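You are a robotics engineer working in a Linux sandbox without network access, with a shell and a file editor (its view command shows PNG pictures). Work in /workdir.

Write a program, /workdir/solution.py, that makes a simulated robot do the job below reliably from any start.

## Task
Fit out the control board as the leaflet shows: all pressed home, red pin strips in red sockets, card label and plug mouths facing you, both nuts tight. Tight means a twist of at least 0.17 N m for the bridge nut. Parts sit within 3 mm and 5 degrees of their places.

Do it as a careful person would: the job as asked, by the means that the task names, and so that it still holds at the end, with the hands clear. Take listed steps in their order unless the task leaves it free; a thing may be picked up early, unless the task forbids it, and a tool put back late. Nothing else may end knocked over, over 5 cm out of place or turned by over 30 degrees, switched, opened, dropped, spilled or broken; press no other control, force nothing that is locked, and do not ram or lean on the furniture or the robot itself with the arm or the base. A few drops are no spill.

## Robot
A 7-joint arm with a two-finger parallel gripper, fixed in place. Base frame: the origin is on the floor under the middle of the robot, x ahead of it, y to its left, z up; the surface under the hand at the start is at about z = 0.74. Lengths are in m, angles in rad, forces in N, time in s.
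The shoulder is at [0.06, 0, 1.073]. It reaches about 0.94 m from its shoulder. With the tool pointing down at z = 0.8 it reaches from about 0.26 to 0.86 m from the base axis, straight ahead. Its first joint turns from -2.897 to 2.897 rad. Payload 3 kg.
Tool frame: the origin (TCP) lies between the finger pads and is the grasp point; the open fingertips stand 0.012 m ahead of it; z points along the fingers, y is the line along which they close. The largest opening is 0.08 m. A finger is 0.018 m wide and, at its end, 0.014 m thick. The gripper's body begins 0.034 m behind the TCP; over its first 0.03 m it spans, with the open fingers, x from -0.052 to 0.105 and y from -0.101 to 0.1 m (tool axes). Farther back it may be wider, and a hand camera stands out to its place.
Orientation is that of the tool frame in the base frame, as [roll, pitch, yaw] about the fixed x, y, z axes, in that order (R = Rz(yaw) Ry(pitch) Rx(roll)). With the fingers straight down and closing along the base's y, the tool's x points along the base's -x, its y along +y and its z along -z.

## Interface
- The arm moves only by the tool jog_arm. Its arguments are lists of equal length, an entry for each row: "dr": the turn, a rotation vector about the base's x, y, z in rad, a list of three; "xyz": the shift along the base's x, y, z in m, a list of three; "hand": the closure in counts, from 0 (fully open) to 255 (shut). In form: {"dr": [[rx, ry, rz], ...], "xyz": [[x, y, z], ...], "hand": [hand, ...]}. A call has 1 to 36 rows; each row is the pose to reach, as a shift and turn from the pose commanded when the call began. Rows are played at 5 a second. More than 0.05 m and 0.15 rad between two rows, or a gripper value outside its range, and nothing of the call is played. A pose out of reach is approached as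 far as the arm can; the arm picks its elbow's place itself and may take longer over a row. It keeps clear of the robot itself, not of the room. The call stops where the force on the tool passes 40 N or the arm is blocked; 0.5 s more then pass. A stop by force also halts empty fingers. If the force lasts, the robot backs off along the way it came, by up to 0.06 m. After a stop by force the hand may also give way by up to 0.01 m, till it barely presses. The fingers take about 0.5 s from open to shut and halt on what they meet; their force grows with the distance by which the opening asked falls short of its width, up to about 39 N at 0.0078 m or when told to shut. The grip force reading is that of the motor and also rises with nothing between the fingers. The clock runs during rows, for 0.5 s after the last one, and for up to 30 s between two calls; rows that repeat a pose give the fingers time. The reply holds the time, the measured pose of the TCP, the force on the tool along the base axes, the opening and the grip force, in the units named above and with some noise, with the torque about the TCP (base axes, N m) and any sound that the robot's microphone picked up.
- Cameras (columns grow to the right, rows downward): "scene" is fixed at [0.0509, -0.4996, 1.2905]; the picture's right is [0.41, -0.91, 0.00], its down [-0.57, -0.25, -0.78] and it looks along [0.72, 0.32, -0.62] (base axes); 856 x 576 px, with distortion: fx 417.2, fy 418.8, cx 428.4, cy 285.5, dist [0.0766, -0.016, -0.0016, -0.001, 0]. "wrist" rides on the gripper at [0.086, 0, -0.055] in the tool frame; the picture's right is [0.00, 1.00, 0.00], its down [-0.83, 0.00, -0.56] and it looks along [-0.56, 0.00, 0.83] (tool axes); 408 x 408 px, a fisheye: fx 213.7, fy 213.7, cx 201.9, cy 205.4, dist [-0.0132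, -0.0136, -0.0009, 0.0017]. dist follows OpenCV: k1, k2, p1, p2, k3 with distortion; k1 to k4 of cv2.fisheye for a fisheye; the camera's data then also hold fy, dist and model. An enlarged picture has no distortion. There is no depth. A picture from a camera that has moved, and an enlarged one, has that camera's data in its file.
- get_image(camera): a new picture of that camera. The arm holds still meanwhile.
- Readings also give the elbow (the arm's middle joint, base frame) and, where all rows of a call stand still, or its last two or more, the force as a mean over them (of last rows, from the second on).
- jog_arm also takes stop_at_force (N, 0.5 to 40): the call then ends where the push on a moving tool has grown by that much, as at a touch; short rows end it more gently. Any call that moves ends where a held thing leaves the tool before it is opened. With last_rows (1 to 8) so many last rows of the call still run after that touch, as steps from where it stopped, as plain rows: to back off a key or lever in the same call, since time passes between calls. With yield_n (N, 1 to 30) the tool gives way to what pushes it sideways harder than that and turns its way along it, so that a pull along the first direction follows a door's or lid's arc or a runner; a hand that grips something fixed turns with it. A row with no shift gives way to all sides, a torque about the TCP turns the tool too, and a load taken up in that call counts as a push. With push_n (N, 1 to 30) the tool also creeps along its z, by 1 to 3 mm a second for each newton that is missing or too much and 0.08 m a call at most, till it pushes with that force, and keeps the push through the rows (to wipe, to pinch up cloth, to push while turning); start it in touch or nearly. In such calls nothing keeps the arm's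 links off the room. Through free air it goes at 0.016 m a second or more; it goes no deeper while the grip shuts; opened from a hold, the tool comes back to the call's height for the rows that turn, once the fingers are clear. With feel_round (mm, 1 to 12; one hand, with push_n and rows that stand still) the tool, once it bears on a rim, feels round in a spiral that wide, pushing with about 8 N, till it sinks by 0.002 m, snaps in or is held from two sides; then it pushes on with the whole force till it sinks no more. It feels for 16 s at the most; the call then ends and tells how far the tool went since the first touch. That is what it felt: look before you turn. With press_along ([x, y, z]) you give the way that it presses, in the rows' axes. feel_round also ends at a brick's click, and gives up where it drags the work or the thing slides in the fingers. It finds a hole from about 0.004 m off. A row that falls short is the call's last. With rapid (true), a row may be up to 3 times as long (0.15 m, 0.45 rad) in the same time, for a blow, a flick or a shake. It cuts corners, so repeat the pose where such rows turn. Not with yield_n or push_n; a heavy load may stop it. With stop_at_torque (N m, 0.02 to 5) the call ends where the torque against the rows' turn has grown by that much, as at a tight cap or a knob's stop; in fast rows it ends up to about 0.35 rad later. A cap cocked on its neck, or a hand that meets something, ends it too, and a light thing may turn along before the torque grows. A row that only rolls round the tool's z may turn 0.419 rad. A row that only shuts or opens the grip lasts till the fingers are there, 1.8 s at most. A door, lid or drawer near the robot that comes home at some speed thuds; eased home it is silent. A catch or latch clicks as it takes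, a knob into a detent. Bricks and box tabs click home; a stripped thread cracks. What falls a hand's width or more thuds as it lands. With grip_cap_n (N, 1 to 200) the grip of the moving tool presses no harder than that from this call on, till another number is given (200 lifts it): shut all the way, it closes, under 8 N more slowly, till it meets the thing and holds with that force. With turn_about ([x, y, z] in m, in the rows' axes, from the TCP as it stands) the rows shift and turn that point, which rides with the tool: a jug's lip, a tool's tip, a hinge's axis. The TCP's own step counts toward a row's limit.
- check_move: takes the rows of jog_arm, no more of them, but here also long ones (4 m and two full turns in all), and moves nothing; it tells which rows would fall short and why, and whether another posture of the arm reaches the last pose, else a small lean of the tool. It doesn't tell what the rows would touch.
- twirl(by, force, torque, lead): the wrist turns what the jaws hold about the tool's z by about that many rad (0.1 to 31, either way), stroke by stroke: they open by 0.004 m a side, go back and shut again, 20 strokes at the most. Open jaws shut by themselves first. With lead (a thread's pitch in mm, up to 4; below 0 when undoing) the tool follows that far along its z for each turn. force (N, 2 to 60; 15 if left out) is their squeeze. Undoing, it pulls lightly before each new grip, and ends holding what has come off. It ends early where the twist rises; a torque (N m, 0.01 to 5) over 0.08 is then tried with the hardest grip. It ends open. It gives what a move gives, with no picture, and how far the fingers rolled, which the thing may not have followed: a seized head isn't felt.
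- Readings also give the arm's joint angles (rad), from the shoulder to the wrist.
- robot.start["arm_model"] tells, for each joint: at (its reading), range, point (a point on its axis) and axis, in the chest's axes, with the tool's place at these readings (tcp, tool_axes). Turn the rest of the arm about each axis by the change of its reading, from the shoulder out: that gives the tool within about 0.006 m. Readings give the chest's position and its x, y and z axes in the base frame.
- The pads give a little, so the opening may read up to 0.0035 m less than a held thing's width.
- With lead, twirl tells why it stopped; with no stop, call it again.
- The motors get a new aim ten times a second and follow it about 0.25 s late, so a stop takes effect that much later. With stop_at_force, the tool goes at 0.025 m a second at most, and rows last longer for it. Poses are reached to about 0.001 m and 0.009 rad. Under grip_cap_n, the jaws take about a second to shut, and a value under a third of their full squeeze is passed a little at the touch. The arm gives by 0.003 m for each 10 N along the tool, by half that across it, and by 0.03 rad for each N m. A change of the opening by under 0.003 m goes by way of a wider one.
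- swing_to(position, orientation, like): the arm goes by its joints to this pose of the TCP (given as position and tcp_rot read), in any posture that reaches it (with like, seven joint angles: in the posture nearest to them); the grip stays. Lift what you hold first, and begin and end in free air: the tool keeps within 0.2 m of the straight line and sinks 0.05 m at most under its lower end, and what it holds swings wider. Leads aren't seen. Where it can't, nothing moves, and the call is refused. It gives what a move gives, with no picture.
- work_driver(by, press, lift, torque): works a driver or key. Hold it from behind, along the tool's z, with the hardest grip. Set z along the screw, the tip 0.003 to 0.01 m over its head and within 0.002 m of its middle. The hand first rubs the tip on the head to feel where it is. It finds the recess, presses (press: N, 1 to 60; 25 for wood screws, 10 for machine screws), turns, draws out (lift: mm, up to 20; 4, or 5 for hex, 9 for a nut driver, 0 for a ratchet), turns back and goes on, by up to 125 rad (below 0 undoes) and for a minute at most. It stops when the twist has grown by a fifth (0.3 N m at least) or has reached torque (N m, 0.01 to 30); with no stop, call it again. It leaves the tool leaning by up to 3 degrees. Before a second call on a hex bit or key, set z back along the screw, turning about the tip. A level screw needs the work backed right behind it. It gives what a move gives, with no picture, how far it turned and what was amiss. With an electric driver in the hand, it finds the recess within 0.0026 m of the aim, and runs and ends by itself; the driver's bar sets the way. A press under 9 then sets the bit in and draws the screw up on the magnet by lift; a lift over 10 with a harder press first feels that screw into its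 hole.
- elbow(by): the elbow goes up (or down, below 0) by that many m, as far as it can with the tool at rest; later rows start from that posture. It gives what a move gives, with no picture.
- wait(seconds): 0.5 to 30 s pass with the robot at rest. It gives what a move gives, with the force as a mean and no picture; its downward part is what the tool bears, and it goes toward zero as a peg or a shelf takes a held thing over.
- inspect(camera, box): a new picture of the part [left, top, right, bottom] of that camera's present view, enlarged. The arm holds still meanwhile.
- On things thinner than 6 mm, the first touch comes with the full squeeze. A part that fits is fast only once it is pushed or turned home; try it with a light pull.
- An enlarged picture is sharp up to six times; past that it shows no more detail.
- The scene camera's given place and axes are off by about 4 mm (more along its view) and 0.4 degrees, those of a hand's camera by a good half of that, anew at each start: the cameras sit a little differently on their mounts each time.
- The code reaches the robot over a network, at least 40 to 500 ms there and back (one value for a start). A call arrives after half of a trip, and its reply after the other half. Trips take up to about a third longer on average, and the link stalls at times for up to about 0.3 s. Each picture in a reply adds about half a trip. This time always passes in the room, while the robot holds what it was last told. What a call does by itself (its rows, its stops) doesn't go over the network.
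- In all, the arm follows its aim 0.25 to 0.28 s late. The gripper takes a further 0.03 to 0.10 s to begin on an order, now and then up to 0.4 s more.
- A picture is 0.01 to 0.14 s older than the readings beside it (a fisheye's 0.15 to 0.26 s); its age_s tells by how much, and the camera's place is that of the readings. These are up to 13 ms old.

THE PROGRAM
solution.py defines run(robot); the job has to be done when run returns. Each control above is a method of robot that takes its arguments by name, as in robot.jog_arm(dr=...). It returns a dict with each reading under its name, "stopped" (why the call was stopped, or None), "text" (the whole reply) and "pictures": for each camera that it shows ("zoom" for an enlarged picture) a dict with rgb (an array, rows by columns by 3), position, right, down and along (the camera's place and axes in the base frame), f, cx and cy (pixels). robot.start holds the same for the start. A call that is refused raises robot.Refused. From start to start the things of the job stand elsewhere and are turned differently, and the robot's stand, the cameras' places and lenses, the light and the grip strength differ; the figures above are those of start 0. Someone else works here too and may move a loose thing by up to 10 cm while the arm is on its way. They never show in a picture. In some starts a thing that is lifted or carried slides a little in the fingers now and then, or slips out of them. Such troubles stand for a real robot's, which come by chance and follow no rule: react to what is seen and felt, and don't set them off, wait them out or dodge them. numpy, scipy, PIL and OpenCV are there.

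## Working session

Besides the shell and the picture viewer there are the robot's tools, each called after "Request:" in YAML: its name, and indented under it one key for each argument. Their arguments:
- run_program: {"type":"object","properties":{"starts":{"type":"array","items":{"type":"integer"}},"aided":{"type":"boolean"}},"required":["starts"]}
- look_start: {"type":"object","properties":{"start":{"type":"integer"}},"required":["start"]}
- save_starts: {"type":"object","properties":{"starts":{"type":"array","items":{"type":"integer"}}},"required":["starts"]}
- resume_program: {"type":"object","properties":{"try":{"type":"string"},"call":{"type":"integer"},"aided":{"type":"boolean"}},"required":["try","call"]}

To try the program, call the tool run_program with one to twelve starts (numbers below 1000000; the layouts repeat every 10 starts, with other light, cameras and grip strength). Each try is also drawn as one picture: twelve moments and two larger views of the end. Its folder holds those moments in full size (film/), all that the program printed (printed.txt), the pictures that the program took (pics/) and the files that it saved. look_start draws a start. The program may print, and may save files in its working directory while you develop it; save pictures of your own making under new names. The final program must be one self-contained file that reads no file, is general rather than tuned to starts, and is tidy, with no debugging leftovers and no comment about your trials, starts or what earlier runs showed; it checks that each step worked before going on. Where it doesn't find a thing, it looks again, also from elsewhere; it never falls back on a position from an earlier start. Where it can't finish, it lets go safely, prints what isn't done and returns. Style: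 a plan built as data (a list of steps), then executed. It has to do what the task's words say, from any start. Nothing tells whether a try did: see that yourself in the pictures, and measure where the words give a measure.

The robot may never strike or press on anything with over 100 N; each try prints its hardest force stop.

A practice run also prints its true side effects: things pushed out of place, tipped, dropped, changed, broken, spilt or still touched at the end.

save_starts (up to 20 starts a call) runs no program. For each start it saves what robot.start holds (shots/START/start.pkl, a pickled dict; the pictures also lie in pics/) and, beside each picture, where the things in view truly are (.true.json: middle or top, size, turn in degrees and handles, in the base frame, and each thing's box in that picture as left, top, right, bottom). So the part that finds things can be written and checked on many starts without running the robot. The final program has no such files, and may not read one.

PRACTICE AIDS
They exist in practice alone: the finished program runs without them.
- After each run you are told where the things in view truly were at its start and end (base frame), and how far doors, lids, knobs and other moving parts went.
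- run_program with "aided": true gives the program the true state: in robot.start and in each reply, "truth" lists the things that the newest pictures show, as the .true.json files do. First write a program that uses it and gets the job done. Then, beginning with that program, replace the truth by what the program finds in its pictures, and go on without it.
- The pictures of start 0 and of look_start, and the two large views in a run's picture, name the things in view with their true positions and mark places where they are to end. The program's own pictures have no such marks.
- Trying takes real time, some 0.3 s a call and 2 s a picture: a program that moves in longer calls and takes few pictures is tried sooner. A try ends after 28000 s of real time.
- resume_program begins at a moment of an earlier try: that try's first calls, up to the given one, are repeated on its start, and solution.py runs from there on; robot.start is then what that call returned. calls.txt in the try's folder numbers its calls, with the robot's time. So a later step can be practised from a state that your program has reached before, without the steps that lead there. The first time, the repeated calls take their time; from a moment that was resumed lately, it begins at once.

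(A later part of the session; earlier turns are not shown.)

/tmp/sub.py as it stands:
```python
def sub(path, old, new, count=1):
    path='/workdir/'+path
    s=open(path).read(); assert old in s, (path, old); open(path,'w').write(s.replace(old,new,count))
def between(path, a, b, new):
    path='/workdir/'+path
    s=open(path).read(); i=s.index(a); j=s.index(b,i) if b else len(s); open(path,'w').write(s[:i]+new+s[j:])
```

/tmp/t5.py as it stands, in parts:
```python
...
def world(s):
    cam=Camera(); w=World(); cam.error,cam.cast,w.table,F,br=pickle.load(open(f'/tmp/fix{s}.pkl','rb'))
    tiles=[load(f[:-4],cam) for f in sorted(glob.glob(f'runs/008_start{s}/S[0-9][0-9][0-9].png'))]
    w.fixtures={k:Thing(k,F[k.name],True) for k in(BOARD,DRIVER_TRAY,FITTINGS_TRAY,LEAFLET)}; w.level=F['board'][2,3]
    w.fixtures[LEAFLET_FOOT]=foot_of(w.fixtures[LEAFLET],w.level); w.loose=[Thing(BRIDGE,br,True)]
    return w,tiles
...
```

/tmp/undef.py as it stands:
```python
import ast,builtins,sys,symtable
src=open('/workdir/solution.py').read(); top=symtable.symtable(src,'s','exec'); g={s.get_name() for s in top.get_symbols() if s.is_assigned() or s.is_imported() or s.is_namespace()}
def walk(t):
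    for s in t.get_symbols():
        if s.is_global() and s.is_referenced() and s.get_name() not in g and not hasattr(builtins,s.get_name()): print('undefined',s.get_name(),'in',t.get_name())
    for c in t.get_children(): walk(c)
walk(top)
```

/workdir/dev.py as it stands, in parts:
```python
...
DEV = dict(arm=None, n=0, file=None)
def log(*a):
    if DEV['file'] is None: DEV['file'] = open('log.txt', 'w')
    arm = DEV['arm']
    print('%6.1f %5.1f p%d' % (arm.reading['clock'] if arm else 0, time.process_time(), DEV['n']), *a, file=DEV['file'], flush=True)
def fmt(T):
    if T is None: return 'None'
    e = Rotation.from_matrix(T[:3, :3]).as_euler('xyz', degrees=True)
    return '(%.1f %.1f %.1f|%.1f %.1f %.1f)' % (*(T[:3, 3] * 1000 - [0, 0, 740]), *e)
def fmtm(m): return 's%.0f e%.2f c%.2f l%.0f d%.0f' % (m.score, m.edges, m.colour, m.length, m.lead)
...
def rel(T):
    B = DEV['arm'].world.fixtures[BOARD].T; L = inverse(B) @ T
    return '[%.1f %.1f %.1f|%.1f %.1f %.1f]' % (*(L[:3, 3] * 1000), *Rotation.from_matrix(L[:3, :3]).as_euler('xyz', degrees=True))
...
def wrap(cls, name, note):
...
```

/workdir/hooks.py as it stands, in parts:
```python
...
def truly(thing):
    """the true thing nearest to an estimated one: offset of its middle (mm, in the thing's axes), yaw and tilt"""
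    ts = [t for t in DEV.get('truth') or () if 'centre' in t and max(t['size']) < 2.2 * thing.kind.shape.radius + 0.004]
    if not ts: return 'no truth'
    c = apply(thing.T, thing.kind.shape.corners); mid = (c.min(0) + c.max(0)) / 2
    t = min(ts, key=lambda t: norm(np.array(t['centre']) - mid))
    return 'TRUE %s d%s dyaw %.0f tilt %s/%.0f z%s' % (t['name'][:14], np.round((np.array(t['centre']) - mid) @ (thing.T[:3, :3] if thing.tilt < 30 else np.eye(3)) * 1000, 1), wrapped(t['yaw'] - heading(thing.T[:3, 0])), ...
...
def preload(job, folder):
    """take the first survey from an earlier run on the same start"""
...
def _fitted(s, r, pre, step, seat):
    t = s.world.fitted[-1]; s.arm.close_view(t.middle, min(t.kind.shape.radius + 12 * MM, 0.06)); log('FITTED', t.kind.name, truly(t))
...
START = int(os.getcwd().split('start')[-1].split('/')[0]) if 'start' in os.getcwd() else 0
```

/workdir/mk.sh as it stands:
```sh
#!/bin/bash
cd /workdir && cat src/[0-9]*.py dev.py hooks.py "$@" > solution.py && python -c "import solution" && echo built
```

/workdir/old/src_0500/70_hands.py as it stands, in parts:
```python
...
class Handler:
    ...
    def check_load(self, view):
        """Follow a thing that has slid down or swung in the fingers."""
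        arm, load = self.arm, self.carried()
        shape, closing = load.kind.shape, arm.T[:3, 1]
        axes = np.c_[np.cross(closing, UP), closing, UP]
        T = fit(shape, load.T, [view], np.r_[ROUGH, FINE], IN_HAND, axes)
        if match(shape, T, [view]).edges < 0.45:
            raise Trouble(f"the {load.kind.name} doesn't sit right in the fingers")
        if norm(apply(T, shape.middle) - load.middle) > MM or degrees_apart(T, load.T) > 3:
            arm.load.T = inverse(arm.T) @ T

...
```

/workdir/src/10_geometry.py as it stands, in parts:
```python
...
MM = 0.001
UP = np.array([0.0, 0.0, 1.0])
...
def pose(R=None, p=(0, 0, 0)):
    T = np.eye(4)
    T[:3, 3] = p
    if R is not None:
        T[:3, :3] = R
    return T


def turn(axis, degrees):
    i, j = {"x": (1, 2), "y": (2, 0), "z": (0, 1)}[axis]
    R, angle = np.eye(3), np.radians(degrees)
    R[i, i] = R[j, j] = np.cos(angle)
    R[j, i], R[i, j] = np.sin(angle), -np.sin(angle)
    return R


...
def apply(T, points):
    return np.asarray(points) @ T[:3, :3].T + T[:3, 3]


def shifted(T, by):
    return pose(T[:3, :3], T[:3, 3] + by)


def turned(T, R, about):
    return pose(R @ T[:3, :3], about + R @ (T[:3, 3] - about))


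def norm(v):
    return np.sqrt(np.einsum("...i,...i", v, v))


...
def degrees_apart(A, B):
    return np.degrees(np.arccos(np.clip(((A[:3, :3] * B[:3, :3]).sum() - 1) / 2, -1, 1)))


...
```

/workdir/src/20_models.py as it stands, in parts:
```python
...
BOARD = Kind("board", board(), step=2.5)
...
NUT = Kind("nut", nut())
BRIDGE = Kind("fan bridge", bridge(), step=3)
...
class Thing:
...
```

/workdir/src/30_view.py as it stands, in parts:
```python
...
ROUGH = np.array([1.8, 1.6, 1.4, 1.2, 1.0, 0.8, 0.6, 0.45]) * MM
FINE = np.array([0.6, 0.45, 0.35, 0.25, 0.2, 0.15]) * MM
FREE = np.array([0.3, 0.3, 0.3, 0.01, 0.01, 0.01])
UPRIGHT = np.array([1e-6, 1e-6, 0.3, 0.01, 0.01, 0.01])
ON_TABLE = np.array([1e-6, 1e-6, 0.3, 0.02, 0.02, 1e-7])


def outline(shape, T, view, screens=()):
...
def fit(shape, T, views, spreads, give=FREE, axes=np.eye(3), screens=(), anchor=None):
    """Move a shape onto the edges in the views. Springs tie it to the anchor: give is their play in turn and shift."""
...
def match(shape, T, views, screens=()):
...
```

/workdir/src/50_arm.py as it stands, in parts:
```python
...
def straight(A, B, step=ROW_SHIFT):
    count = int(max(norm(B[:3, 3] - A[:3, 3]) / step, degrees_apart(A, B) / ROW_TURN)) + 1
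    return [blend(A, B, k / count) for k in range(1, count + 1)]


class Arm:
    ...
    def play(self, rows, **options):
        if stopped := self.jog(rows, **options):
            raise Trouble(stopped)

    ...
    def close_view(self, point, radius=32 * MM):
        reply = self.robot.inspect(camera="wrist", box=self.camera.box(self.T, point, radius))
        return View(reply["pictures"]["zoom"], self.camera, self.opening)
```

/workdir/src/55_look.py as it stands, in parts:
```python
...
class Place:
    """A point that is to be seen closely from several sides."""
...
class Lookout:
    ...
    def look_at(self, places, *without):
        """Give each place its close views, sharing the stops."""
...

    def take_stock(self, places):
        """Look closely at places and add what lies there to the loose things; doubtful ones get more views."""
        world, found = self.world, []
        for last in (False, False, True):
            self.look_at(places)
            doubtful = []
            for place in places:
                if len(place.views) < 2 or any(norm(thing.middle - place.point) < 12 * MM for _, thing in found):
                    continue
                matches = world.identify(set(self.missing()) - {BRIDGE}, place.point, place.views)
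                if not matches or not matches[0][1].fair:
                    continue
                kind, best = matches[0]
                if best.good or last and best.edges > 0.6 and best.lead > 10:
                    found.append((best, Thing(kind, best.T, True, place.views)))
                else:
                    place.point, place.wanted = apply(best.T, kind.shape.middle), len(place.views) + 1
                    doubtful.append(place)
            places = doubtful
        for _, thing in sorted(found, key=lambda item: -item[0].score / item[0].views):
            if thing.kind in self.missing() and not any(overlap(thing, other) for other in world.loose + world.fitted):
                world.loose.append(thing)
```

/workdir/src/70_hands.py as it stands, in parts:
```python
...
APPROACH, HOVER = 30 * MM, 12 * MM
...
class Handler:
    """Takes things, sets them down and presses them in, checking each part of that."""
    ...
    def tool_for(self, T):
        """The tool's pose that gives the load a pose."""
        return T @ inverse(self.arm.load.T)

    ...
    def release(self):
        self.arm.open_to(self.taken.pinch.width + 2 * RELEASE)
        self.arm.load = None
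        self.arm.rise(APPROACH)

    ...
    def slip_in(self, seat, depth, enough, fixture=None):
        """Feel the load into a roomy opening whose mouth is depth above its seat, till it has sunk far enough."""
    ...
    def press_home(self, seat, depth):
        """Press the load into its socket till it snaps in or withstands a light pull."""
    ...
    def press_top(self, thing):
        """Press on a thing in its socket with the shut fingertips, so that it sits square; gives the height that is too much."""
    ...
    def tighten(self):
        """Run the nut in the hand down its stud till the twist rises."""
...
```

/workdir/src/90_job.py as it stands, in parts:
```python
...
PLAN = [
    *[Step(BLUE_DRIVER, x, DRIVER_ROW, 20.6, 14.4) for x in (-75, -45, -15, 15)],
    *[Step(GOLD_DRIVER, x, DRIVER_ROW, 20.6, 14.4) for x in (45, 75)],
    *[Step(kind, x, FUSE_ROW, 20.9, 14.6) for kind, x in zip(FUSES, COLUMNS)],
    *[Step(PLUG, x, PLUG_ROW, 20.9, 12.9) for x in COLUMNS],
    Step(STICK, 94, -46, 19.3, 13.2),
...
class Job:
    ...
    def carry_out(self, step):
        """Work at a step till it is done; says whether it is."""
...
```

```bash
cd /workdir && cat src/70_hands.py src/90_job.py dev.py hooks.py t_a.py
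```

```text
# ---------------------------------------------------------------- handling things

APPROACH, HOVER = 30 * MM, 12 * MM
LIGHT, FIRM = 4, 18     # N
NUT_TORQUE = 0.26       # N m
FEELERS = np.array([(0, 0, 0), (0, 1, 0), (0, -1, 0), (1, 0, 0), (-1, 0, 0), (0, 2, 0), (0, -2, 0), (2, 0, 0), (-2, 0, 0)]) * 0.9 * MM
IN_HAND = np.array([1e-6, 1e-6, 1e-6, 0.002, 1e-7, 0.005])
SPIRALS = [0, 2, 3, 4]


class Handler:
    """Takes things, sets them down and presses them in, checking each part of that."""

    def __init__(self, arm):
        self.arm, self.world = arm, arm.world
        self.taken = None   # the move that brought the load into the hand

    def tool_for(self, T):
        """The tool's pose that gives the load a pose."""
        return T @ inverse(self.arm.load.T)

    def carried(self):
        return Thing(self.arm.load.kind, self.arm.T @ self.arm.load.T)

    def come_over(self, move):
        """Stand above a thing and see that it is still there; gives the small correction to its place."""
        arm, thing, shape = self.arm, move.thing, move.thing.kind.shape
        arm.asked = move.opening
        arm.travel(shifted(move.start @ move.pinch.G, APPROACH * UP))
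        screens = self.world.screens(thing.middle, thing)
        view = arm.close_view(thing.middle, min(shape.radius + 10 * MM, 0.06))
        T = fit(shape, thing.T, thing.views + [view], FINE, UPRIGHT, screens=screens)
        seen = match(shape, T, [view], screens)
        self.world.loose.remove(thing)
        if seen.length > 40 and seen.edges < 0.45 or norm(apply(T, shape.middle) - thing.middle) > 1.5 * MM:
            raise Trouble(f"the {thing.kind.name} isn't where it was")
        return apply(T, shape.middle) - thing.middle

    def descend(self, goal, slack):
        """Go straight down to a pose, feeling for anything in the way higher than slack above it."""
        arm = self.arm
        stopped = arm.jog(arm.plumb(goal), stop_at_force=LIGHT)
        if stopped and arm.T[2, 3] - goal[2, 3] > slack:
            raise Trouble(f"something is in the hand's way: {stopped}")

    def weight(self, rows=4):
        self.arm.rest(rows)
        return -self.arm.force[2]

    def check_grip(self):
        width = self.taken.pinch.width
        if not max(0.6 * width - 1.5 * MM, 0.7 * MM) < self.arm.opening < width + 2 * MM:
            raise Trouble(f"the grip on the {self.taken.thing.kind.name} failed")

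    def take(self, move):
        arm, kind, G = self.arm, move.thing.kind, move.pinch.G
        start, self.taken = shifted(move.start, self.come_over(move)), move
        empty = self.weight()
        self.descend(start @ G, 2.5 * MM)
        arm.open_to(0)
        try:
            self.check_grip()
        except Trouble:
            arm.open_to(move.opening)
            raise
        off = inverse(arm.T) @ start @ G
        arm.load = Thing(kind, pose(turn("y", np.degrees(rotvec(off[:3, :3])[1])), off[:3, 3] * [1, 0, 1]) @ inverse(G))
        arm.play(arm.plumb(shifted(arm.aim, HOVER * UP)) + [shifted(arm.aim, HOVER * UP)] * 2)
        if kind is not BRIDGE and -arm.force[2] > empty + 1 and self.weight(8) > empty + 1:
            self.work_loose(empty)
            raise Trouble("it was stuck")
        arm.rise(APPROACH - HOVER)
        self.check_grip()

    def work_loose(self, empty):
        arm = self.arm
        arm.jog(arm.plumb(shifted(arm.aim, -HOVER * UP)), stop_at_force=LIGHT)
        self.release()

    def drag(self, move):
        arm = self.arm
        tool = shifted(move.start, self.come_over(move)) @ move.pinch.G
        self.descend(shifted(tool, MM * UP), 2.5 * MM)
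        arm.push(LIGHT, 8)
        arm.play(straight(arm.aim, shifted(arm.aim, (move.goal - move.start)[:3, 3]), 2.5 * MM), push_n=LIGHT)
        arm.push(1, 6)
        arm.rise(APPROACH)

    def release(self):
        self.arm.open_to(self.taken.pinch.width + 2 * RELEASE)
        self.arm.load = None
        self.arm.rise(APPROACH)

    def set_down(self, goal):
        arm = self.arm
        arm.travel(shifted(self.tool_for(goal), APPROACH * UP))
        self.check_grip()
        self.descend(shifted(self.tool_for(goal), 1.5 * MM * UP), 12 * MM)
        arm.push(2, 8)
        self.release()

    def check_load(self, view):
        """Follow a thing that has slid in the fingers."""
        arm, load = self.arm, self.carried()
        shape, closing = load.kind.shape, arm.T[:3, 1]
        axes = np.c_[np.cross(closing, UP), closing, UP]
        T = fit(shape, load.T, [view], np.r_[ROUGH, FINE], IN_HAND * [1, 1, 1, 1e-4, 1, 1], axes)
        if match(shape, T, [view]).edges < 0.45:
            raise Trouble(f"the {load.kind.name} doesn't sit right in the fingers")
        if abs(T[2, 3] - load.T[2, 3]) > 1.5 * MM:
            arm.load.T = inverse(arm.T) @ T

    def check_fixture(self, fixture, view):
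        """See that a board or tray has stayed in place; gives the little that it is off."""
        load, shape = self.carried(), fixture.kind.shape
        screens = self.world.screens(load.middle, fixture) + [(load.T, *load.kind.shape.core)]
        T = fit(shape, fixture.T, [view], np.r_[ROUGH[3:], FINE], ON_TABLE * [1, 1, 1e-5, 1, 1, 1], screens=screens)
        if match(shape, T, [view], screens).edges < 0.55 or norm((T - fixture.T)[:3, 3]) > 1.5 * MM:
            fixture.exact = False
            raise Trouble(f"the {fixture.kind.name} isn't where it was")
        return (T - fixture.T)[:3, 3]

    def hover(self, mouth, fixture=None):
        """Bring the load over an opening and look at both; gives the load's pose at the mouth."""
        arm = self.arm
        arm.travel(self.tool_for(shifted(mouth, HOVER * UP)))
        self.check_grip()
        view = arm.close_view(self.carried().middle - 0.5 * HOVER * UP, min(arm.load.kind.shape.radius + 16 * MM, 0.06))
        self.check_load(view)
        return shifted(mouth, self.check_fixture(fixture, view)) if fixture else mouth

    def slip_in(self, seat, depth, enough, fixture=None):
        """Feel the load into a roomy opening whose mouth is depth above its seat, till it has sunk far enough."""
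        arm, mouth = self.arm, self.hover(shifted(seat, depth * UP), fixture)
        for feeler in FEELERS:
            self.descend(self.tool_for(shifted(mouth, mouth[:3, :3] @ feeler * [1, 1, 0] + 1.5 * MM * UP)), 6 * MM)
            arm.push(LIGHT, 8 + int(enough / MM))
            if mouth[2, 3] - self.carried().T[2, 3] > enough:
                arm.push(2, 6, yield_n=1)
                return
            arm.push(1, 4)
            arm.rise(3 * MM)
        raise Trouble(f"the {arm.load.kind.name} doesn't go in")

    def is_fast(self):
        """Whether the load withstands a light pull; if not, it has come up a little."""
        arm = self.arm
        return bool(arm.jog(arm.plumb(shifted(arm.aim, 9 * MM * UP), 1.5 * MM), stop_at_force=2.5))

    def press_home(self, seat, depth):
        """Press the load into its socket till it snaps in or withstands a light pull."""
        arm = self.arm
        for spiral in SPIRALS:
            mouth = self.hover(shifted(seat, depth * UP), self.world.fixtures[BOARD])
            self.descend(self.tool_for(shifted(mouth, 1.5 * MM * UP)), 6 * MM)
            arm.sounds = ""
            if spiral:
                arm.jog([arm.aim] * 10, push_n=FIRM, press_along=[0, 0, -1], feel_round=spiral)
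            else:
                arm.push(6, 6, yield_n=1)
                arm.push(FIRM, 14, yield_n=1)
            arm.push(2, 8, yield_n=1)
            if "snap" in arm.sounds or self.is_fast():
                return self.release()
        raise Trouble(f"the {arm.load.kind.name} doesn't go in")

    def press_top(self, thing):
        """Press on a thing in its socket with the shut fingertips, so that it sits square; gives the height that is too much."""
        arm = self.arm
        top = apply(thing.T, [0, 0, thing.kind.shape.corners[:, 2].max()]) + FINGERTIP * UP
        yaw = yaw_of(arm.T) + wrapped(heading(thing.T[:3, 0]) - yaw_of(arm.T), 180)
        arm.asked = 0
        if norm((arm.T[:3, 3] - top)[:2]) > 0.03:
            arm.travel(pose(downward(yaw), top + APPROACH * UP))
        arm.play(straight(arm.aim, pose(downward(yaw), top + APPROACH * UP), 8 * MM))
        arm.play(arm.plumb(pose(downward(yaw), top + 9 * MM * UP), 5 * MM)[:-2])
        arm.jog(arm.plumb(pose(downward(yaw), top - 7 * MM * UP), 1.3 * MM), stop_at_force=12)
        height = arm.T[2, 3] - top[2]
        arm.rise(APPROACH)
        return height

    def tighten(self):
        """Run the nut in the hand down its stud till the twist rises."""
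        arm = self.arm
        for _ in range(8):
            stopped = arm.heed(arm.robot.twirl(by=25, force=15, torque=NUT_TORQUE, lead=1))
            arm.asked, arm.load = arm.opening, None
            if "torque asked" in str(stopped):
                return arm.rise(APPROACH)
        raise Trouble("the nut doesn't come tight")

    def set_aside(self):
        """Put the load back in its holder, or else on the bare table."""
        move = self.taken
        if move.thing.kind.holders and move.thing.tilt < 45:
            self.slip_in(move.start, 6 * MM, 3 * MM)
            return self.release()
        place = spare_place(self.world, self.arm.chain, move.thing, move.start, inverse(self.arm.load.T), move.opening)
        self.set_down(move.start if place is None else place)

    def clear_hand(self):
        """Leave the load in a safe place, failing that right below, and lift the hand clear."""
        arm = self.arm
        if arm.load and arm.opening > 0.5 * MM:
            try:
                if not self.is_fast():
                    arm.rise(APPROACH)
                    self.set_aside()
            except Trouble:
                arm.jog(arm.plumb(shifted(arm.aim, (self.world.level - arm.T[2, 3]) * UP)), stop_at_force=LIGHT)
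        if arm.load:
            arm.asked, arm.load = min(self.taken.pinch.width + 2 * RELEASE, WIDEST), None
            arm.jog([arm.aim] * 3)
        arm.jog(arm.plumb(shifted(arm.aim, APPROACH * UP), 4 * MM))


# ---------------------------------------------------------------- the job

@dataclass(eq=False)
class Step:
    """A kind of part and its place on the board, in mm: the height of the socket's mouth, and of the part's tips once home."""
    kind: Kind
    x: float
    y: float
    mouth: float
    home: float


PLAN = [
    *[Step(BLUE_DRIVER, x, DRIVER_ROW, 20.6, 14.4) for x in (-75, -45, -15, 15)],
    *[Step(GOLD_DRIVER, x, DRIVER_ROW, 20.6, 14.4) for x in (45, 75)],
    *[Step(kind, x, FUSE_ROW, 20.9, 14.6) for kind, x in zip(FUSES, COLUMNS)],
    *[Step(PLUG, x, PLUG_ROW, 20.9, 12.9) for x in COLUMNS],
    Step(STICK, 94, -46, 19.3, 13.2),
    Step(CARD, 88, -2, 23.9, 11.8),
    Step(RADIO, 55, -42, 20.5, 14.3),
    Step(RELAY, 16, -44, 21, 13.3),
    Step(BRIDGE, 0, DRIVER_ROW, STUD, SHOULDER),
    *[Step(NUT, POST * side, DRIVER_ROW, STUD, 46.8) for side in SIDES],
]
MOVES_PER_STEP = 12


class Job:
    def __init__(self, robot):
        self.world = World()
        self.arm = Arm(robot, self.world)
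        self.lookout, self.handler = Lookout(self.arm), Handler(self.arm)
        self.planner = Planner(self.world, self.arm.chain)
        self.stale = True   # whether the table needs looking over

    def carry_out(self, step):
        """Work at a step till it is done; says whether it is."""
        for _ in range(MOVES_PER_STEP):
            try:
                if self.advance(step):
                    return True
            except Trouble as trouble:
                print(f"{step.kind.name}: {trouble}")
                self.stale = True
                self.handler.clear_hand()
        return False

    def advance(self, step):
        """Make one move toward a step's end; says whether that is reached."""
        world, handler = self.world, self.handler
        if self.stale or not any(thing.kind is step.kind for thing in world.loose):
            self.lookout.survey()
            self.stale = False
        things = [thing for thing in world.loose if thing.kind is step.kind]
        if not things:
            raise Trouble("not in sight")
        for thing in things:
            if not thing.exact:
                self.lookout.examine(thing)
        seat = world.fixtures[BOARD].T @ pose(p=np.array([step.x, step.y, step.home]) * MM)
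        move = self.planner.next_move(things, seat)
        if move is None:
            raise Trouble("no way to take hold of it")
        if move.way == "drag":
            handler.drag(move)
        else:
            handler.take(move)
        if move.way == "socket":
            self.fit(step, move.goal)
            return True
        if move.way == "holder":
            depth = world.holders(move.thing.kind)[0][1]
            handler.slip_in(move.goal, depth, depth / 2)
            handler.release()
        elif move.way == "table":
            handler.set_down(move.goal)
        self.lookout.take_stock([Place(apply(move.goal, move.thing.kind.shape.middle))])
        return False

    def fit(self, step, seat):
        handler, depth = self.handler, (step.mouth - step.home) * MM
        if step.kind is NUT:
            handler.slip_in(seat, depth, 3 * MM, self.world.fixtures[BOARD])
            handler.tighten()
        elif step.kind is BRIDGE:
            handler.slip_in(seat, depth, depth - 3 * MM, self.world.fixtures[BOARD])
            handler.release()
        else:
            handler.press_home(seat, depth)
        self.world.fitted.append(Thing(step.kind, seat, True))
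        if step.kind not in (NUT, BRIDGE):
            handler.press_top(self.world.fitted[-1])


def run(robot):
    job = Job(robot)
    for number, step in enumerate(PLAN):
        if not job.carry_out(step):
            print("Not done:", ", ".join(step.kind.name for step in PLAN[number:]))
            return
    print("The board is fitted out.")


# ================================================================ development aids (never in the final file)
import pickle, time, traceback
LOG, NAMED = [], {}
for _k in KIT + [BRIDGE, BOARD, DRIVER_TRAY, FITTINGS_TRAY, LEAFLET, LEAFLET_FOOT]: NAMED[_k.name] = _k
DEV = dict(arm=None, n=0, file=None)
def log(*a):
    if DEV['file'] is None: DEV['file'] = open('log.txt', 'w')
    arm = DEV['arm']
    print('%6.1f %5.1f p%d' % (arm.reading['clock'] if arm else 0, time.process_time(), DEV['n']), *a, file=DEV['file'], flush=True)
def fmt(T):
    if T is None: return 'None'
    e = Rotation.from_matrix(T[:3, :3]).as_euler('xyz', degrees=True)
    return '(%.1f %.1f %.1f|%.1f %.1f %.1f)' % (*(T[:3, 3] * 1000 - [0, 0, 740]), *e)
def fmtm(m): return 's%.0f e%.2f c%.2f l%.0f d%.0f' % (m.score, m.edges, m.colour, m.length, m.lead)
def after(cls, name):
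    def deco(f):
        old = getattr(cls, name)
        def new(self, *a, **k):
            try: r = old(self, *a, **k)
            except Trouble as t:
                log('TROUBLE in', name, str(t)[:150]); raise
            f(self, r, *a, **k); return r
        setattr(cls, name, new)
    return deco
@after(Arm, '__init__')
def _(self, r, *a): DEV['arm'] = self
@after(View, '__init__')
def _(self, r, picture, camera, opening):
    if DEV['arm'] is None or DEV.get('offline'): return
    DEV['n'] += 1; self.n = DEV['n']
    d = {k: v for k, v in picture.items() if k != 'rgb'}; d['opening'] = opening; d['truth'] = DEV.get('truth')
    d['png'] = cv2.imencode('.png', np.ascontiguousarray(picture['rgb']))[1]
    with open('views.pkl', 'ab') as f: pickle.dump(d, f)
def snapshot(world, tag):
    arm = DEV['arm']; c = arm.camera
    def T(t): return (t.kind.name, t.T, t.exact, [v.n for v in t.views])
    d = dict(tag=tag, clock=arm.reading['clock'], table=world.table, level=world.level, fixtures=[T(t) for t in world.fixtures.values()],
             loose=[T(t) for t in world.loose], fitted=[T(t) for t in world.fitted], camera=dict(vars(c)), reading={k: v for k, v in arm.reading.items() if k not in ('pictures',)},
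             start={k: v for k, v in arm.robot.start.items() if k != 'pictures'})
    with open('worlds.pkl', 'ab') as f: pickle.dump(d, f)
@after(World, 'identify')
def _(self, r, kinds, point, views, *a, **k):
    log('identify', np.round(point * 1000 - [0, 0, 740]), [v.n for v in views], *['%s %s %s;' % (kd.name, fmtm(m), fmt(m.T) if i == 0 else '') for i, (kd, m) in enumerate(r[:2])])
@after(Lookout, 'calibrate')
def _(self, r): log('calibrated', np.round(self.camera.error * 1000, 1), fmt(self.world.fixtures[BOARD].T))
@after(Lookout, 'sweep')
def _(self, r): log('swept', r[0][0].n)
@after(Lookout, 'survey')
def _(self, r): log('surveyed; missing', [k.name for k in self.missing()]); snapshot(self.world, 'survey')
@after(Arm, 'swing')
def _(self, r, goal, q): log('swing', np.round(self.q - q, 2))
@after(Arm, 'travel')
def _(self, r, goal):
    q = self.chain.posture(goal); e = norm((self.T - goal)[:3, 3])
    if q is None or np.abs(self.q - q).max() > 0.4 or e > 2 * MM: log('travel', fmt(goal), 'err %.1f' % (e * 1000), None if q is None else np.round(self.q - q, 2))
def rel(T):
    B = DEV['arm'].world.fixtures[BOARD].T; L = inverse(B) @ T
    return '[%.1f %.1f %.1f|%.1f %.1f %.1f]' % (*(L[:3, 3] * 1000), *Rotation.from_matrix(L[:3, :3]).as_euler('xyz', degrees=True))
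def showmove(m):
    if m is None: return 'NONE'
    W0 = m.start @ m.pinch.G; W1 = m.goal @ m.pinch.G; p = lambda W: np.degrees(np.arcsin(W[2, 0]))
    return '%s %s %s -> %s [%s y%.0f p%.0f>y%.0f p%.0f a%.0f w%.1f o%.1f c%.1f]' % (m.way, m.thing.kind.name, fmt(m.thing.T), np.round(m.goal[:2, 3] * 1000), 'xyz'[np.abs(m.pinch.G[:3, 1]).argmax()], wrapped(yaw_of(W0)), p(W0), wrapped(yaw_of(W1)), p(W1), m.pinch.area, m.pinch.width * 1000, m.opening * 1000, m.cost)
@after(Planner, 'next_move')
def _(self, r, things, seat):
    log('MOVE', showmove(r))
    if not DEV.get('offline'): snapshot(self.world, 'move')
_match = match
def match(*a, **k):
    DEV['m'] = _match(*a, **k); return DEV['m']
def wrap(cls, name, note):
    old = getattr(cls, name)
    def new(self, *a, **k):
        pre = dict(load=DEV['arm'].load and DEV['arm'].load.T.copy(), T=DEV['arm'].T)
        try: r = old(self, *a, **k)
        except Trouble as t:
            log('TROUBLE in', name, str(t)[:150], fmtm(DEV['m']) if 'm' in DEV else ''); raise
        note(self, r, pre, *a, **k); return r
    setattr(cls, name, new)
wrap(Lookout, 'examine', lambda s, r, pre, t: log('examined', t.kind.name, fmtm(DEV['m']), fmt(t.T)))
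class Spy:
    def __init__(s, robot): s.r = robot
    def __getattr__(s, n):
        f = getattr(s.r, n)
        if n in ('start', 'Refused'): return f
        def g(**k):
            r = f(**k); DEV['truth'] = r.get('truth')
            d = {a: b for a, b in r.items() if a not in ('pictures', 'text', 'chest axes', 'chest position')}
            d['call'] = (n, {a: (len(b), b[-1]) if a in ('xyz', 'dr', 'hand') else b for a, b in k.items()})
            if 'feel_round' in k or n == 'twirl' or r.get('stopped') or r.get('heard'): d['text'] = r['text']
            with open('calls.pkl', 'ab') as h: pickle.dump(d, h)
            if n == 'twirl': log(' twirl', k, 'z %.1f' % (r['position'][2] * 1000 - 740), r.get('fingers rolled'), r.get('strokes'), r['moment'], 'q7 %.2f' % r['joint angles'][6], r.get('heard') or '', str(r['stopped'])[:90])
            elif r.get('stopped') or r.get('heard'): log('   !', n, r.get('heard') or '', str(r.get('stopped') or '')[:130], r['ft_force'])
            if r.get('clock', 0) > DEV.get('limit', 1e9): raise SystemError('time limit')
            return r
        return g
_run = run
def run(robot):
    try: _run(Spy(robot))
    except Exception: traceback.print_exc(); log(traceback.format_exc())
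    snapshot(DEV['arm'].world, 'end'); import resource; print(resource.getrusage(0).ru_maxrss // 1024, 'MB', round(DEV['arm'].reading['clock']), 's', round(time.process_time()), 'cpu', DEV['n'], 'pics')
import os
TRUE_NAME = {'blue driver': 'blue stepper', 'gold driver': 'gold stepper', 'nut': 'nut', 'plug': 'plug', 'relay': 'relay', 'radio module': 'radio', 'memory card': 'card', 'memory stick': 'stick', 'fan bridge': 'fan bridge', 'board': 'control board'}
def truly(thing):
    """the true thing nearest to an estimated one: offset of its middle (mm, in the thing's axes), yaw and tilt"""
    ts = [t for t in DEV.get('truth') or () if 'centre' in t and max(t['size']) < 2.2 * thing.kind.shape.radius + 0.004]
    if not ts: return 'no truth'
    c = apply(thing.T, thing.kind.shape.corners); mid = (c.min(0) + c.max(0)) / 2
    t = min(ts, key=lambda t: norm(np.array(t['centre']) - mid))
    return 'TRUE %s d%s dyaw %.0f tilt %s/%.0f z%s' % (t['name'][:14], np.round((np.array(t['centre']) - mid) @ (thing.T[:3, :3] if thing.tilt < 30 else np.eye(3)) * 1000, 1), wrapped(t['yaw'] - heading(thing.T[:3, 0])), t['tilt'], thing.tilt, np.round(np.array(t['foot_top_z']) * 1000 - 740))
wrap(Handler, 'come_over', lambda s, r, pre, m: log(' over', fmtm(DEV['m']), np.round(r * 1000, 2), truly(m.thing)))
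wrap(Handler, 'take', lambda s, r, pre, m: log(' took %.1f' % (s.arm.opening * 1000), np.round((s.arm.load.T @ m.pinch.G)[:3, 3] * 1000, 2)))
wrap(Handler, 'weight', lambda s, r, pre, *a: a and log(' weight %.2f' % r))
def _load(s, r, pre, view):
    m = DEV['m']; c = s.arm.load.kind.shape.middle; was = Thing(s.arm.load.kind, s.arm.T @ pre['load'])
    log(' load', fmtm(m), np.round((apply(m.T, c) - was.middle) @ was.T[:3, :3] * 1000, 2), 'ADOPTED' * (not np.allclose(pre['load'], s.arm.load.T)), truly(was))
wrap(Handler, 'check_load', _load)
wrap(Handler, 'check_fixture', lambda s, r, pre, f, view: log(' fixture', fmtm(DEV['m']), np.round((inverse(f.T) @ DEV['m'].T)[:2, 3] * 1000, 2)))
def _push(s, r, pre, force, rows, **o):
    log('  push', force, ' '.join('%s%s' % (k[0], v) for k, v in o.items()), (rel(s.T @ s.load.T) if s.load else rel(s.T)) if BOARD in s.world.fixtures else '', 'd', np.round((s.T - pre['T'])[:3, 3] * 1000, 1), np.round(s.force, 1), s.reading.get('heard') or '')
wrap(Arm, 'push', _push)
for _n in ('slip_in', 'set_down', 'drag', 'clear_hand', 'set_aside', 'release', 'descend', 'tighten'): wrap(Handler, _n, lambda *a, **k: None)
wrap(Handler, 'press_top', lambda s, r, pre, t: log(' top %.1f' % (r * 1000)))
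wrap(Handler, 'is_fast', lambda s, r, pre: log(' fast?', r))
def preload(job, folder):
    """take the first survey from an earlier run on the same start"""
    def pickles(f):
        out = []
        with open(f, 'rb') as h:
            while True:
                try: out.append(pickle.load(h))
                except EOFError: return out
    w = next(w for w in pickles(folder + '/worlds.pkl') if w['tag'] == 'survey'); raw = pickles(folder + '/views.pkl'); cache = {}
    vars(job.arm.camera).update(w['camera']); W = job.world; W.table, W.level = w['table'], w['level']
    def view(n):
        if n not in cache: d = dict(raw[n - 1]); d['rgb'] = cv2.imdecode(d['png'], 1); cache[n] = View(d, job.arm.camera, d['opening'])
        return cache[n]
    mk = lambda t: Thing(NAMED[t[0]], t[1], t[2], [view(n) for n in t[3]])
    W.fixtures = {NAMED[t[0]]: mk(t) for t in w['fixtures']}; W.loose = [mk(t) for t in w['loose']]
    job.lookout.calibrated, job.lookout.surveys, job.stale = True, 1, False
def _fitted(s, r, pre, step, seat):
    t = s.world.fitted[-1]; s.arm.close_view(t.middle, min(t.kind.shape.radius + 12 * MM, 0.06)); log('FITTED', t.kind.name, truly(t))
wrap(Job, 'fit', _fitted)
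START = int(os.getcwd().split('start')[-1].split('/')[0]) if 'start' in os.getcwd() else 0
DEV['limit'] = 2600
if START // 10 % 2: SPIRALS = [2, 3, 4]
```

```bash
cd /workdir && cat > /tmp/e1.py <<'EOF'
import sys; sys.path.insert(0,'/tmp')
from sub import *
sub('src/30_view.py', "ON_TABLE = np.array([1e-6, 1e-6, 0.3, 0.02, 0.02, 1e-7])\n", "ON_TABLE = np.array([1e-6, 1e-6, 0.3, 0.02, 0.02, 1e-7])\nSEATED = np.array([0.1, 0.1, 0.01, 1e-4, 1e-4, 0.003])\n")
sub('src/55_look.py', '''    def take_stock(self, places):''', '''    def sits_right(self, thing):
        """Whether a thing that was just let go shows in its place; a doubtful first view is followed by two more."""
        shape, screens = thing.kind.shape, self.world.screens(thing.middle, thing)
        place = Place(thing.middle, radius=min(shape.radius + 12 * MM, 0.06))
        place.views.append(self.arm.close_view(place.point, place.radius))
        for place.wanted, give in ((1, SEATED), (3, FREE)):
            self.look_at([place], thing)
            T = fit(shape, thing.T, place.views, np.r_[ROUGH[3:], FINE], give, screens=screens)
            if (match(shape, T, place.views, screens).fair and degrees_apart(T, thing.T) < 3
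                    and norm(apply(T, shape.middle) - thing.middle) < 2 * MM):
                return True
        return False

    def take_stock(self, places):''')
sub('src/70_hands.py', "IN_HAND = np.array([1e-6, 1e-6, 1e-6, 0.002, 1e-7, 0.005])", "IN_HAND = np.array([1e-6, 1e-6, 1e-6, 2e-7, 1e-7, 0.005])")
sub('src/70_hands.py', "IN_HAND * [1, 1, 1, 1e-4, 1, 1], axes)", "IN_HAND, axes)")
sub('hooks.py', '''def _fitted(s, r, pre, step, seat):
    t = s.world.fitted[-1]; s.arm.close_view(t.middle, min(t.kind.shape.radius + 12 * MM, 0.06)); log('FITTED', t.kind.name, truly(t))
wrap(Job, 'fit', _fitted)
''', '''wrap(Lookout, 'sits_right', lambda s, r, pre, t: log('FITTED', t.kind.name, r, fmtm(DEV['m']), rel(DEV['m'].T), truly(t)))
''')
EOF
python /tmp/e1.py
cat > t_b.py <<'EOF'
DEV['limit'] = 1250
def _run(robot):
    job = Job(robot); preload(job, '/workdir/runs/028_start%d' % START)
    h, L, W = job.handler, job.lookout, job.world
    bias = {}
    old = Handler.hover
    def hover(self, mouth, fixture=None):
        m = old(self, mouth, fixture)
        if fixture and fixture.kind is BOARD and 'T' in bias:
            c = apply(m, [0, 0, 0]); B = W.fixtures[BOARD].T[:3, :3]
            m = shifted(turned(m, B @ bias['T'][:3, :3] @ B.T, c), B @ bias['T'][:3, 3])
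            self.arm.play(straight(self.arm.aim, self.tool_for(shifted(m, HOVER * UP))))
        return m
    Handler.hover = hover
    def fit_(self, step, seat):
        depth = (step.mouth - step.home) * MM
        if step.kind is NUT:
            h.slip_in(seat, depth, 3 * MM, W.fixtures[BOARD]); h.tighten()
        elif step.kind is BRIDGE:
            h.slip_in(seat, depth, depth - 3 * MM, W.fixtures[BOARD]); h.release()
        else:
            h.press_home(seat, depth)
        t = Thing(step.kind, seat, True); W.fitted.append(t)
        L.sits_right(t)
        if step.kind not in (NUT, BRIDGE):
            h.press_top(t); L.sits_right(t)
    Job.fit = fit_
    R = lambda ax, d: pose(turn(ax, d)); S = lambda x, y: pose(p=(x * MM, y * MM, 0))
    todo = {1: [(1, R('x', 4)), (2, S(2, 0)), (9, R('x', 5)), (13, R('y', 4))], 2: [(1, R('x', -5)), (2, S(0, 2)), (10, R('y', 5)), (13, S(0, 1.8))],
            15: [(1, R('y', 5)), (2, S(1.5, 1.5)), (12, R('x', 4)), (14, R('x', 4))], 18: [(1, R('z', 4)), (9, S(0, 2)), (12, S(2, 1.5)), (15, R('x', 4))],
            19: [(1, R('x', 3)), (12, R('y', 4)), (13, R('x', 3)), (10, S(2.5, 0))]}[START]
    for k, T in todo:
        bias['T'] = T; log('=== BIAS', k, fmt(shifted(T, 0.74 * UP))); job.carry_out(PLAN[k])
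    del bias['T']
    for k in (16, 17, 18): job.carry_out(PLAN[k])
EOF
./mk.sh t_b.py && python /tmp/undef.py
```

```text
built
```

Request:
run_program:
  starts: [1,2,15,18,19]
  aided: true

```text
start 1: the program ran to its end; ended at 1135 s after 334 calls; force stops 0; side effects: none; picture: runs/029_start1/film.png
truly, at the start (base frame, m): control board middle [0.646, 0.061, 0.77], turned -92.0 degrees; fan bridge middle [0.581, 0.333, 0.761], turned -90.0 degrees; blue stepper driver middle [0.829, 0.296, 0.751], turned 89.0 degrees; blue stepper driver middle [0.768, -0.011, 0.751], turned -17.0 degrees; blue stepper driver middle [0.531, 0.112, 0.751], turned -144.0 degrees; blue stepper driver middle [0.395, 0.245, 0.751], turned 150.0 degrees; gold stepper driver middle [0.754, 0.471, 0.751], turned -13.0 degrees; gold stepper driver middle [0.507, 0.424, 0.75], turned -161.0 degrees; red fuse middle [0.476, -0.273, 0.742], turned -118.0 degrees; blue fuse middle [0.708, -0.241, 0.746], turned -67.0 degrees; yellow fuse middle [0.542, -0.14, 0.746], turned 93.0 degrees; terminal plug middle [0.472, 0.083, 0.751], turned -174.0 degrees; terminal plug middle [0.479, -0.008, 0.751], turned 103.0 degrees; terminal plug middle [0.77, -0.074, 0.751], turned 33.0 degrees; plug-in relay middle [0.79, -0.309, 0.755], turned -64.0 degrees; radio module middle [0.732, -0.42, 0.748], turned -138.0 degrees
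truly, at the end (base frame, m): control board middle [0.646, 0.06, 0.77], turned -92.0 degrees; fan bridge middle [0.687, 0.06, 0.79], turned 88.0 degrees; blue stepper driver middle [0.829, 0.296, 0.751], turned 89.0 degrees; blue stepper driver middle [0.688, 0.104, 0.765], turned -92.0 degrees; blue stepper driver middle [0.531, 0.112, 0.751], turned -144.0 degrees; blue stepper driver middle [0.687, 0.074, 0.765], turned -92.0 degrees; gold stepper driver middle [0.754, 0.471, 0.751], turned -13.0 degrees; gold stepper driver middle [0.507, 0.424, 0.75], turned -161.0 degrees; red fuse middle [0.476, -0.273, 0.742], turned -118.0 degrees; blue fuse middle [0.709, -0.242, 0.746], turned -67.0 degrees; yellow fuse middle [0.542, -0.141, 0.746], turned 94.0 degrees; terminal plug middle [0.44, 0.0, 0.751], turned 6.0 degrees; terminal plug middle [0.604, 0.152, 0.764], turned -92.0 degrees; terminal plug middle [0.77, -0.074, 0.751], turned 33.0 degrees; plug-in relay middle [0.79, -0.309, 0.755], turned -64.0 degrees; radio module middle [0.732, -0.42, 0.748], turned -138.0 degrees
plug: no clear way for the arm
345 MB 1134 s 68 cpu 108 pics

start 2: the program ran to its end; ended at 807 s after 218 calls; force stops 0; side effects: none; picture: runs/029_start2/film.png
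truly, at the start (base frame, m): control board middle [0.648, 0.103, 0.77], turned -95.0 degrees; fan bridge middle [0.5, 0.123, 0.747], turned 84.0 degrees; blue stepper driver middle [0.736, 0.571, 0.751], turned 19.0 degrees; blue stepper driver middle [0.634, 0.527, 0.751], turned 41.0 degrees; blue stepper driver middle [0.736, 0.528, 0.747], turned 179.0 degrees; blue stepper driver middle [0.754, 0.358, 0.755], turned -133.0 degrees; gold stepper driver middle [0.473, 0.296, 0.751], turned 103.0 degrees; gold stepper driver middle [0.667, 0.432, 0.755], turned 131.0 degrees; red fuse middle [0.401, -0.138, 0.742], turned 145.0 degrees; blue fuse middle [0.771, -0.029, 0.742], turned -139.0 degrees; yellow fuse middle [0.553, -0.283, 0.746], turned 146.0 degrees; terminal plug middle [0.674, -0.127, 0.755], turned 44.0 degrees; terminal plug middle [0.82, -0.204, 0.751], turned 180.0 degrees; terminal plug middle [0.776, 0.038, 0.751], turned 35.0 degrees; plug-in relay middle [0.638, -0.38, 0.755], turned -113.0 degrees; radio module middle [0.543, -0.145, 0.752], turned 117.0 degrees
truly, at the end (base frame, m): control board middle [0.648, 0.103, 0.77], turned -94.0 degrees; fan bridge middle [0.687, 0.099, 0.79], turned -94.0 degrees; blue stepper driver middle [0.736, 0.571, 0.751], turned 19.0 degrees; blue stepper driver middle [0.691, 0.144, 0.765], turned -94.0 degrees; blue stepper driver middle [0.736, 0.528, 0.747], turned 179.0 degrees; gold stepper driver middle [0.473, 0.296, 0.751], turned 103.0 degrees; gold stepper driver middle [0.667, 0.432, 0.755], turned 131.0 degrees; red fuse middle [0.401, -0.138, 0.742], turned 145.0 degrees; blue fuse middle [0.771, -0.029, 0.742], turned -139.0 degrees; yellow fuse middle [0.553, -0.283, 0.746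], turned 146.0 degrees; terminal plug middle [0.606, 0.162, 0.764], turned -95.0 degrees; terminal plug middle [0.82, -0.204, 0.751], turned 180.0 degrees; terminal plug middle [0.776, 0.038, 0.751], turned 35.0 degrees; plug-in relay middle [0.638, -0.38, 0.755], turned -113.0 degrees; radio module middle [0.543, -0.144, 0.752], turned 117.0 degrees; memory card middle [0.639, 0.015, 0.768], turned -94.0 degrees
269 MB 807 s 31 cpu 76 pics

start 15: the program ran to its end; ended at 1039 s after 334 calls; force stops 0; side effects: none; picture: runs/029_start15/film.png
truly, at the start (base frame, m): control board middle [0.662, 0.053, 0.77], turned 88.0 degrees; fan bridge middle [0.518, 0.411, 0.759], turned -45.0 degrees; blue stepper driver middle [0.453, 0.206, 0.751], turned -79.0 degrees; blue stepper driver middle [0.809, 0.287, 0.751], turned 172.0 degrees; blue stepper driver middle [0.747, 0.441, 0.755], turned 73.0 degrees; blue stepper driver middle [0.653, 0.398, 0.751], turned -160.0 degrees; gold stepper driver middle [0.784, 0.195, 0.751], turned 125.0 degrees; gold stepper driver middle [0.849, 0.357, 0.751], turned 159.0 degrees; red fuse middle [0.534, 0.032, 0.742], turned 158.0 degrees; blue fuse middle [0.55, -0.384, 0.742], turned -179.0 degrees; yellow fuse middle [0.791, -0.224, 0.742], turned -175.0 degrees; terminal plug middle [0.541, -0.336, 0.755], turned -80.0 degrees; terminal plug middle [0.46, -0.017, 0.751], turned 19.0 degrees; terminal plug middle [0.614, -0.265, 0.755], turned -53.0 degrees; plug-in relay middle [0.511, -0.189, 0.755], turned -29.0 degrees; radio module middle [0.732, -0.327, 0.752], turned -91.0 degrees
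truly, at the end (base frame, m): control board middle [0.66, 0.052, 0.77], turned 88.0 degrees; fan bridge middle [0.62, 0.052, 0.79], turned -92.0 degrees; blue stepper driver middle [0.747, 0.441, 0.755], turned 73.0 degrees; blue stepper driver middle [0.653, 0.398, 0.751], turned -160.0 degrees; gold stepper driver middle [0.784, 0.195, 0.751], turned 125.0 degrees; gold stepper driver middle [0.849, 0.357, 0.751], turned 159.0 degrees; red fuse middle [0.534, 0.032, 0.742], turned 158.0 degrees; yellow fuse middle [0.791, -0.224, 0.742], turned -175.0 degrees; terminal plug middle [0.541, -0.336, 0.755], turned -80.0 degrees; terminal plug middle [0.46, -0.017, 0.751], turned 19.0 degrees; terminal plug middle [0.614, -0.265, 0.755], turned -53.0 degrees; plug-in relay middle [0.511, -0.189, 0.755], turned -29.0 degrees; radio module middle [0.704, 0.105, 0.763], turned 88.0 degrees; memory card middle [0.583, -0.272, 0.76], turned -90.0 degrees; memory stick middle [0.709, 0.144, 0.772], turned 88.0 degrees; bridge nut middle [0.617, -0.053, 0.793], turned 117.0 degrees
nut: the board isn't where it was
354 MB 1039 s 63 cpu 112 pics

start 18: the program ran to its end; ended at 1018 s after 276 calls; force stops 0; side effects: none; picture: runs/029_start18/film.png
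truly, at the start (base frame, m): control board middle [0.633, 0.094, 0.77], turned -86.0 degrees; fan bridge middle [0.537, 0.381, 0.759], turned -119.0 degrees; blue stepper driver middle [0.747, 0.344, 0.755], turned 68.0 degrees; blue stepper driver middle [0.44, 0.139, 0.751], turned 72.0 degrees; blue stepper driver middle [0.758, 0.146, 0.751], turned 72.0 degrees; blue stepper driver middle [0.765, 0.304, 0.755], turned 114.0 degrees; gold stepper driver middle [0.66, 0.277, 0.755], turned -19.0 degrees; gold stepper driver middle [0.462, 0.234, 0.751], turned 109.0 degrees; red fuse middle [0.551, -0.295, 0.746], turned 98.0 degrees; blue fuse middle [0.703, -0.112, 0.746], turned -119.0 degrees; yellow fuse middle [0.771, 0.107, 0.742], turned 6.0 degrees; terminal plug middle [0.457, -0.095, 0.751], turned -42.0 degrees; terminal plug middle [0.873, -0.23, 0.751], turned 42.0 degrees; terminal plug middle [0.707, -0.357, 0.751], turned 95.0 degrees; plug-in relay middle [0.8, -0.179, 0.755], turned -114.0 degrees; radio module middle [0.41, -0.073, 0.748], turned 152.0 degrees
truly, at the end (base frame, m): control board middle [0.632, 0.093, 0.77], turned -86.0 degrees; fan bridge middle [0.672, 0.097, 0.79], turned 94.0 degrees; blue stepper driver middle [0.748, 0.344, 0.755], turned 68.0 degrees; blue stepper driver middle [0.44, 0.139, 0.751], turned 72.0 degrees; blue stepper driver middle [0.758, 0.146, 0.751], turned 72.0 degrees; blue stepper driver middle [0.669, 0.141, 0.765], turned -85.0 degrees; gold stepper driver middle [0.66, 0.276, 0.755], turned -19.0 degrees; gold stepper driver middle [0.462, 0.234, 0.751], turned 109.0 degrees; red fuse middle [0.55, -0.295, 0.746], turned 98.0 degrees; blue fuse middle [0.703, -0.112, 0.746], turned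 -119.0 degrees; yellow fuse middle [0.771, 0.107, 0.742], turned 6.0 degrees; terminal plug middle [0.58, 0.179, 0.764], turned -86.0 degrees; terminal plug middle [0.873, -0.23, 0.751], turned 42.0 degrees; terminal plug middle [0.707, -0.357, 0.751], turned 95.0 degrees; plug-in relay middle [0.589, 0.074, 0.772], turned 94.0 degrees; radio module middle [0.41, -0.073, 0.748], turned 152.0 degrees
312 MB 1018 s 45 cpu 83 pics

start 19: the program ran to its end; ended at 955 s after 608 calls; force stops 0; side effects: none; picture: runs/029_start19/film.png
truly, at the start (base frame, m): control board middle [0.661, 0.048, 0.77], turned -90.0 degrees; fan bridge middle [0.469, 0.402, 0.747], turned -98.0 degrees; blue stepper driver middle [0.728, 0.435, 0.755], turned -22.0 degrees; blue stepper driver middle [0.568, 0.356, 0.755], turned 66.0 degrees; blue stepper driver middle [0.66, 0.345, 0.755], turned 91.0 degrees; blue stepper driver middle [0.716, 0.393, 0.755], turned 77.0 degrees; gold stepper driver middle [0.655, 0.383, 0.755], turned 97.0 degrees; gold stepper driver middle [0.495, 0.087, 0.751], turned 136.0 degrees; red fuse middle [0.865, -0.275, 0.742], turned 24.0 degrees; blue fuse middle [0.536, -0.29, 0.75], turned 91.0 degrees; yellow fuse middle [0.694, -0.277, 0.746], turned -83.0 degrees; terminal plug middle [0.618, -0.138, 0.755], turned -69.0 degrees; terminal plug middle [0.559, 0.054, 0.751], turned 92.0 degrees; terminal plug middle [0.771, -0.076, 0.751], turned 61.0 degrees; plug-in relay middle [0.508, -0.131, 0.755], turned 153.0 degrees; radio module middle [0.745, -0.388, 0.75], turned -4.0 degrees
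truly, at the end (base frame, m): control board middle [0.661, 0.048, 0.77], turned -90.0 degrees; fan bridge middle [0.351, 0.361, 0.747], turned -159.0 degrees; blue stepper driver middle [0.727, 0.435, 0.755], turned -22.0 degrees; blue stepper driver middle [0.568, 0.357, 0.755], turned 67.0 degrees; blue stepper driver middle [0.7, 0.093, 0.765], turned -90.0 degrees; blue stepper driver middle [0.716, 0.394, 0.755], turned 77.0 degrees; gold stepper driver middle [0.655, 0.383, 0.755], turned 97.0 degrees; gold stepper driver middle [0.495, 0.087, 0.751], turned 136.0 degrees; red fuse middle [0.865, -0.275, 0.742], turned 24.0 degrees; blue fuse middle [0.538, -0.29, 0.75], turned 92.0 degrees; yellow fuse middle [0.695, -0.277, 0.746], turned -83.0 degrees; terminal plug middle [0.341, -0.37, 0.751], turned -9.0 degrees; terminal plug middle [0.615, 0.104, 0.765], turned -90.0 degrees; terminal plug middle [0.771, -0.076, 0.751], turned 61.0 degrees; plug-in relay middle [0.508, -0.131, 0.755], turned 153.0 degrees; radio module middle [0.745, -0.388, 0.75], turned -4.0 degrees
fan bridge: the fan bridge isn't where it was
fan bridge: no clear way for the arm
fan bridge: no clear way for the arm
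fan bridge: no clear way for the arm
fan bridge: no clear way for the arm
fan bridge: no clear way for the arm
fan bridge: no clear way for the arm
fan bridge: no clear way for the arm
fan bridge: no clear way for the arm
fan bridge: no clear way for the arm
fan bridge: no clear way for the arm
nut: no clear way for the arm
nut: no clear way for the arm
nut: no clear way for the arm
nut: no clear way for the arm
nut: no clear way for the arm
nut: no clear way for the arm
nut: no clear way for the arm
nut: no clear way for the arm
nut: no clear way for the arm
nut: no clear way for the arm
nut: no clear way for the arm
nut: no clear way for the arm
nut: no clear way for the arm
nut: no clear way for the arm
nut: no clear way for the arm
nut: no clear way for the arm
nut: no clear way for the arm
nut: no clear way for the arm
nut: no clear way for the arm
nut: no clear way for the arm
nut: no clear way for the arm
nut: no clear way for the arm
nut: no clear way for the arm
nut: no clear way for the arm
337 MB 954 s 67 cpu 326 pics
```

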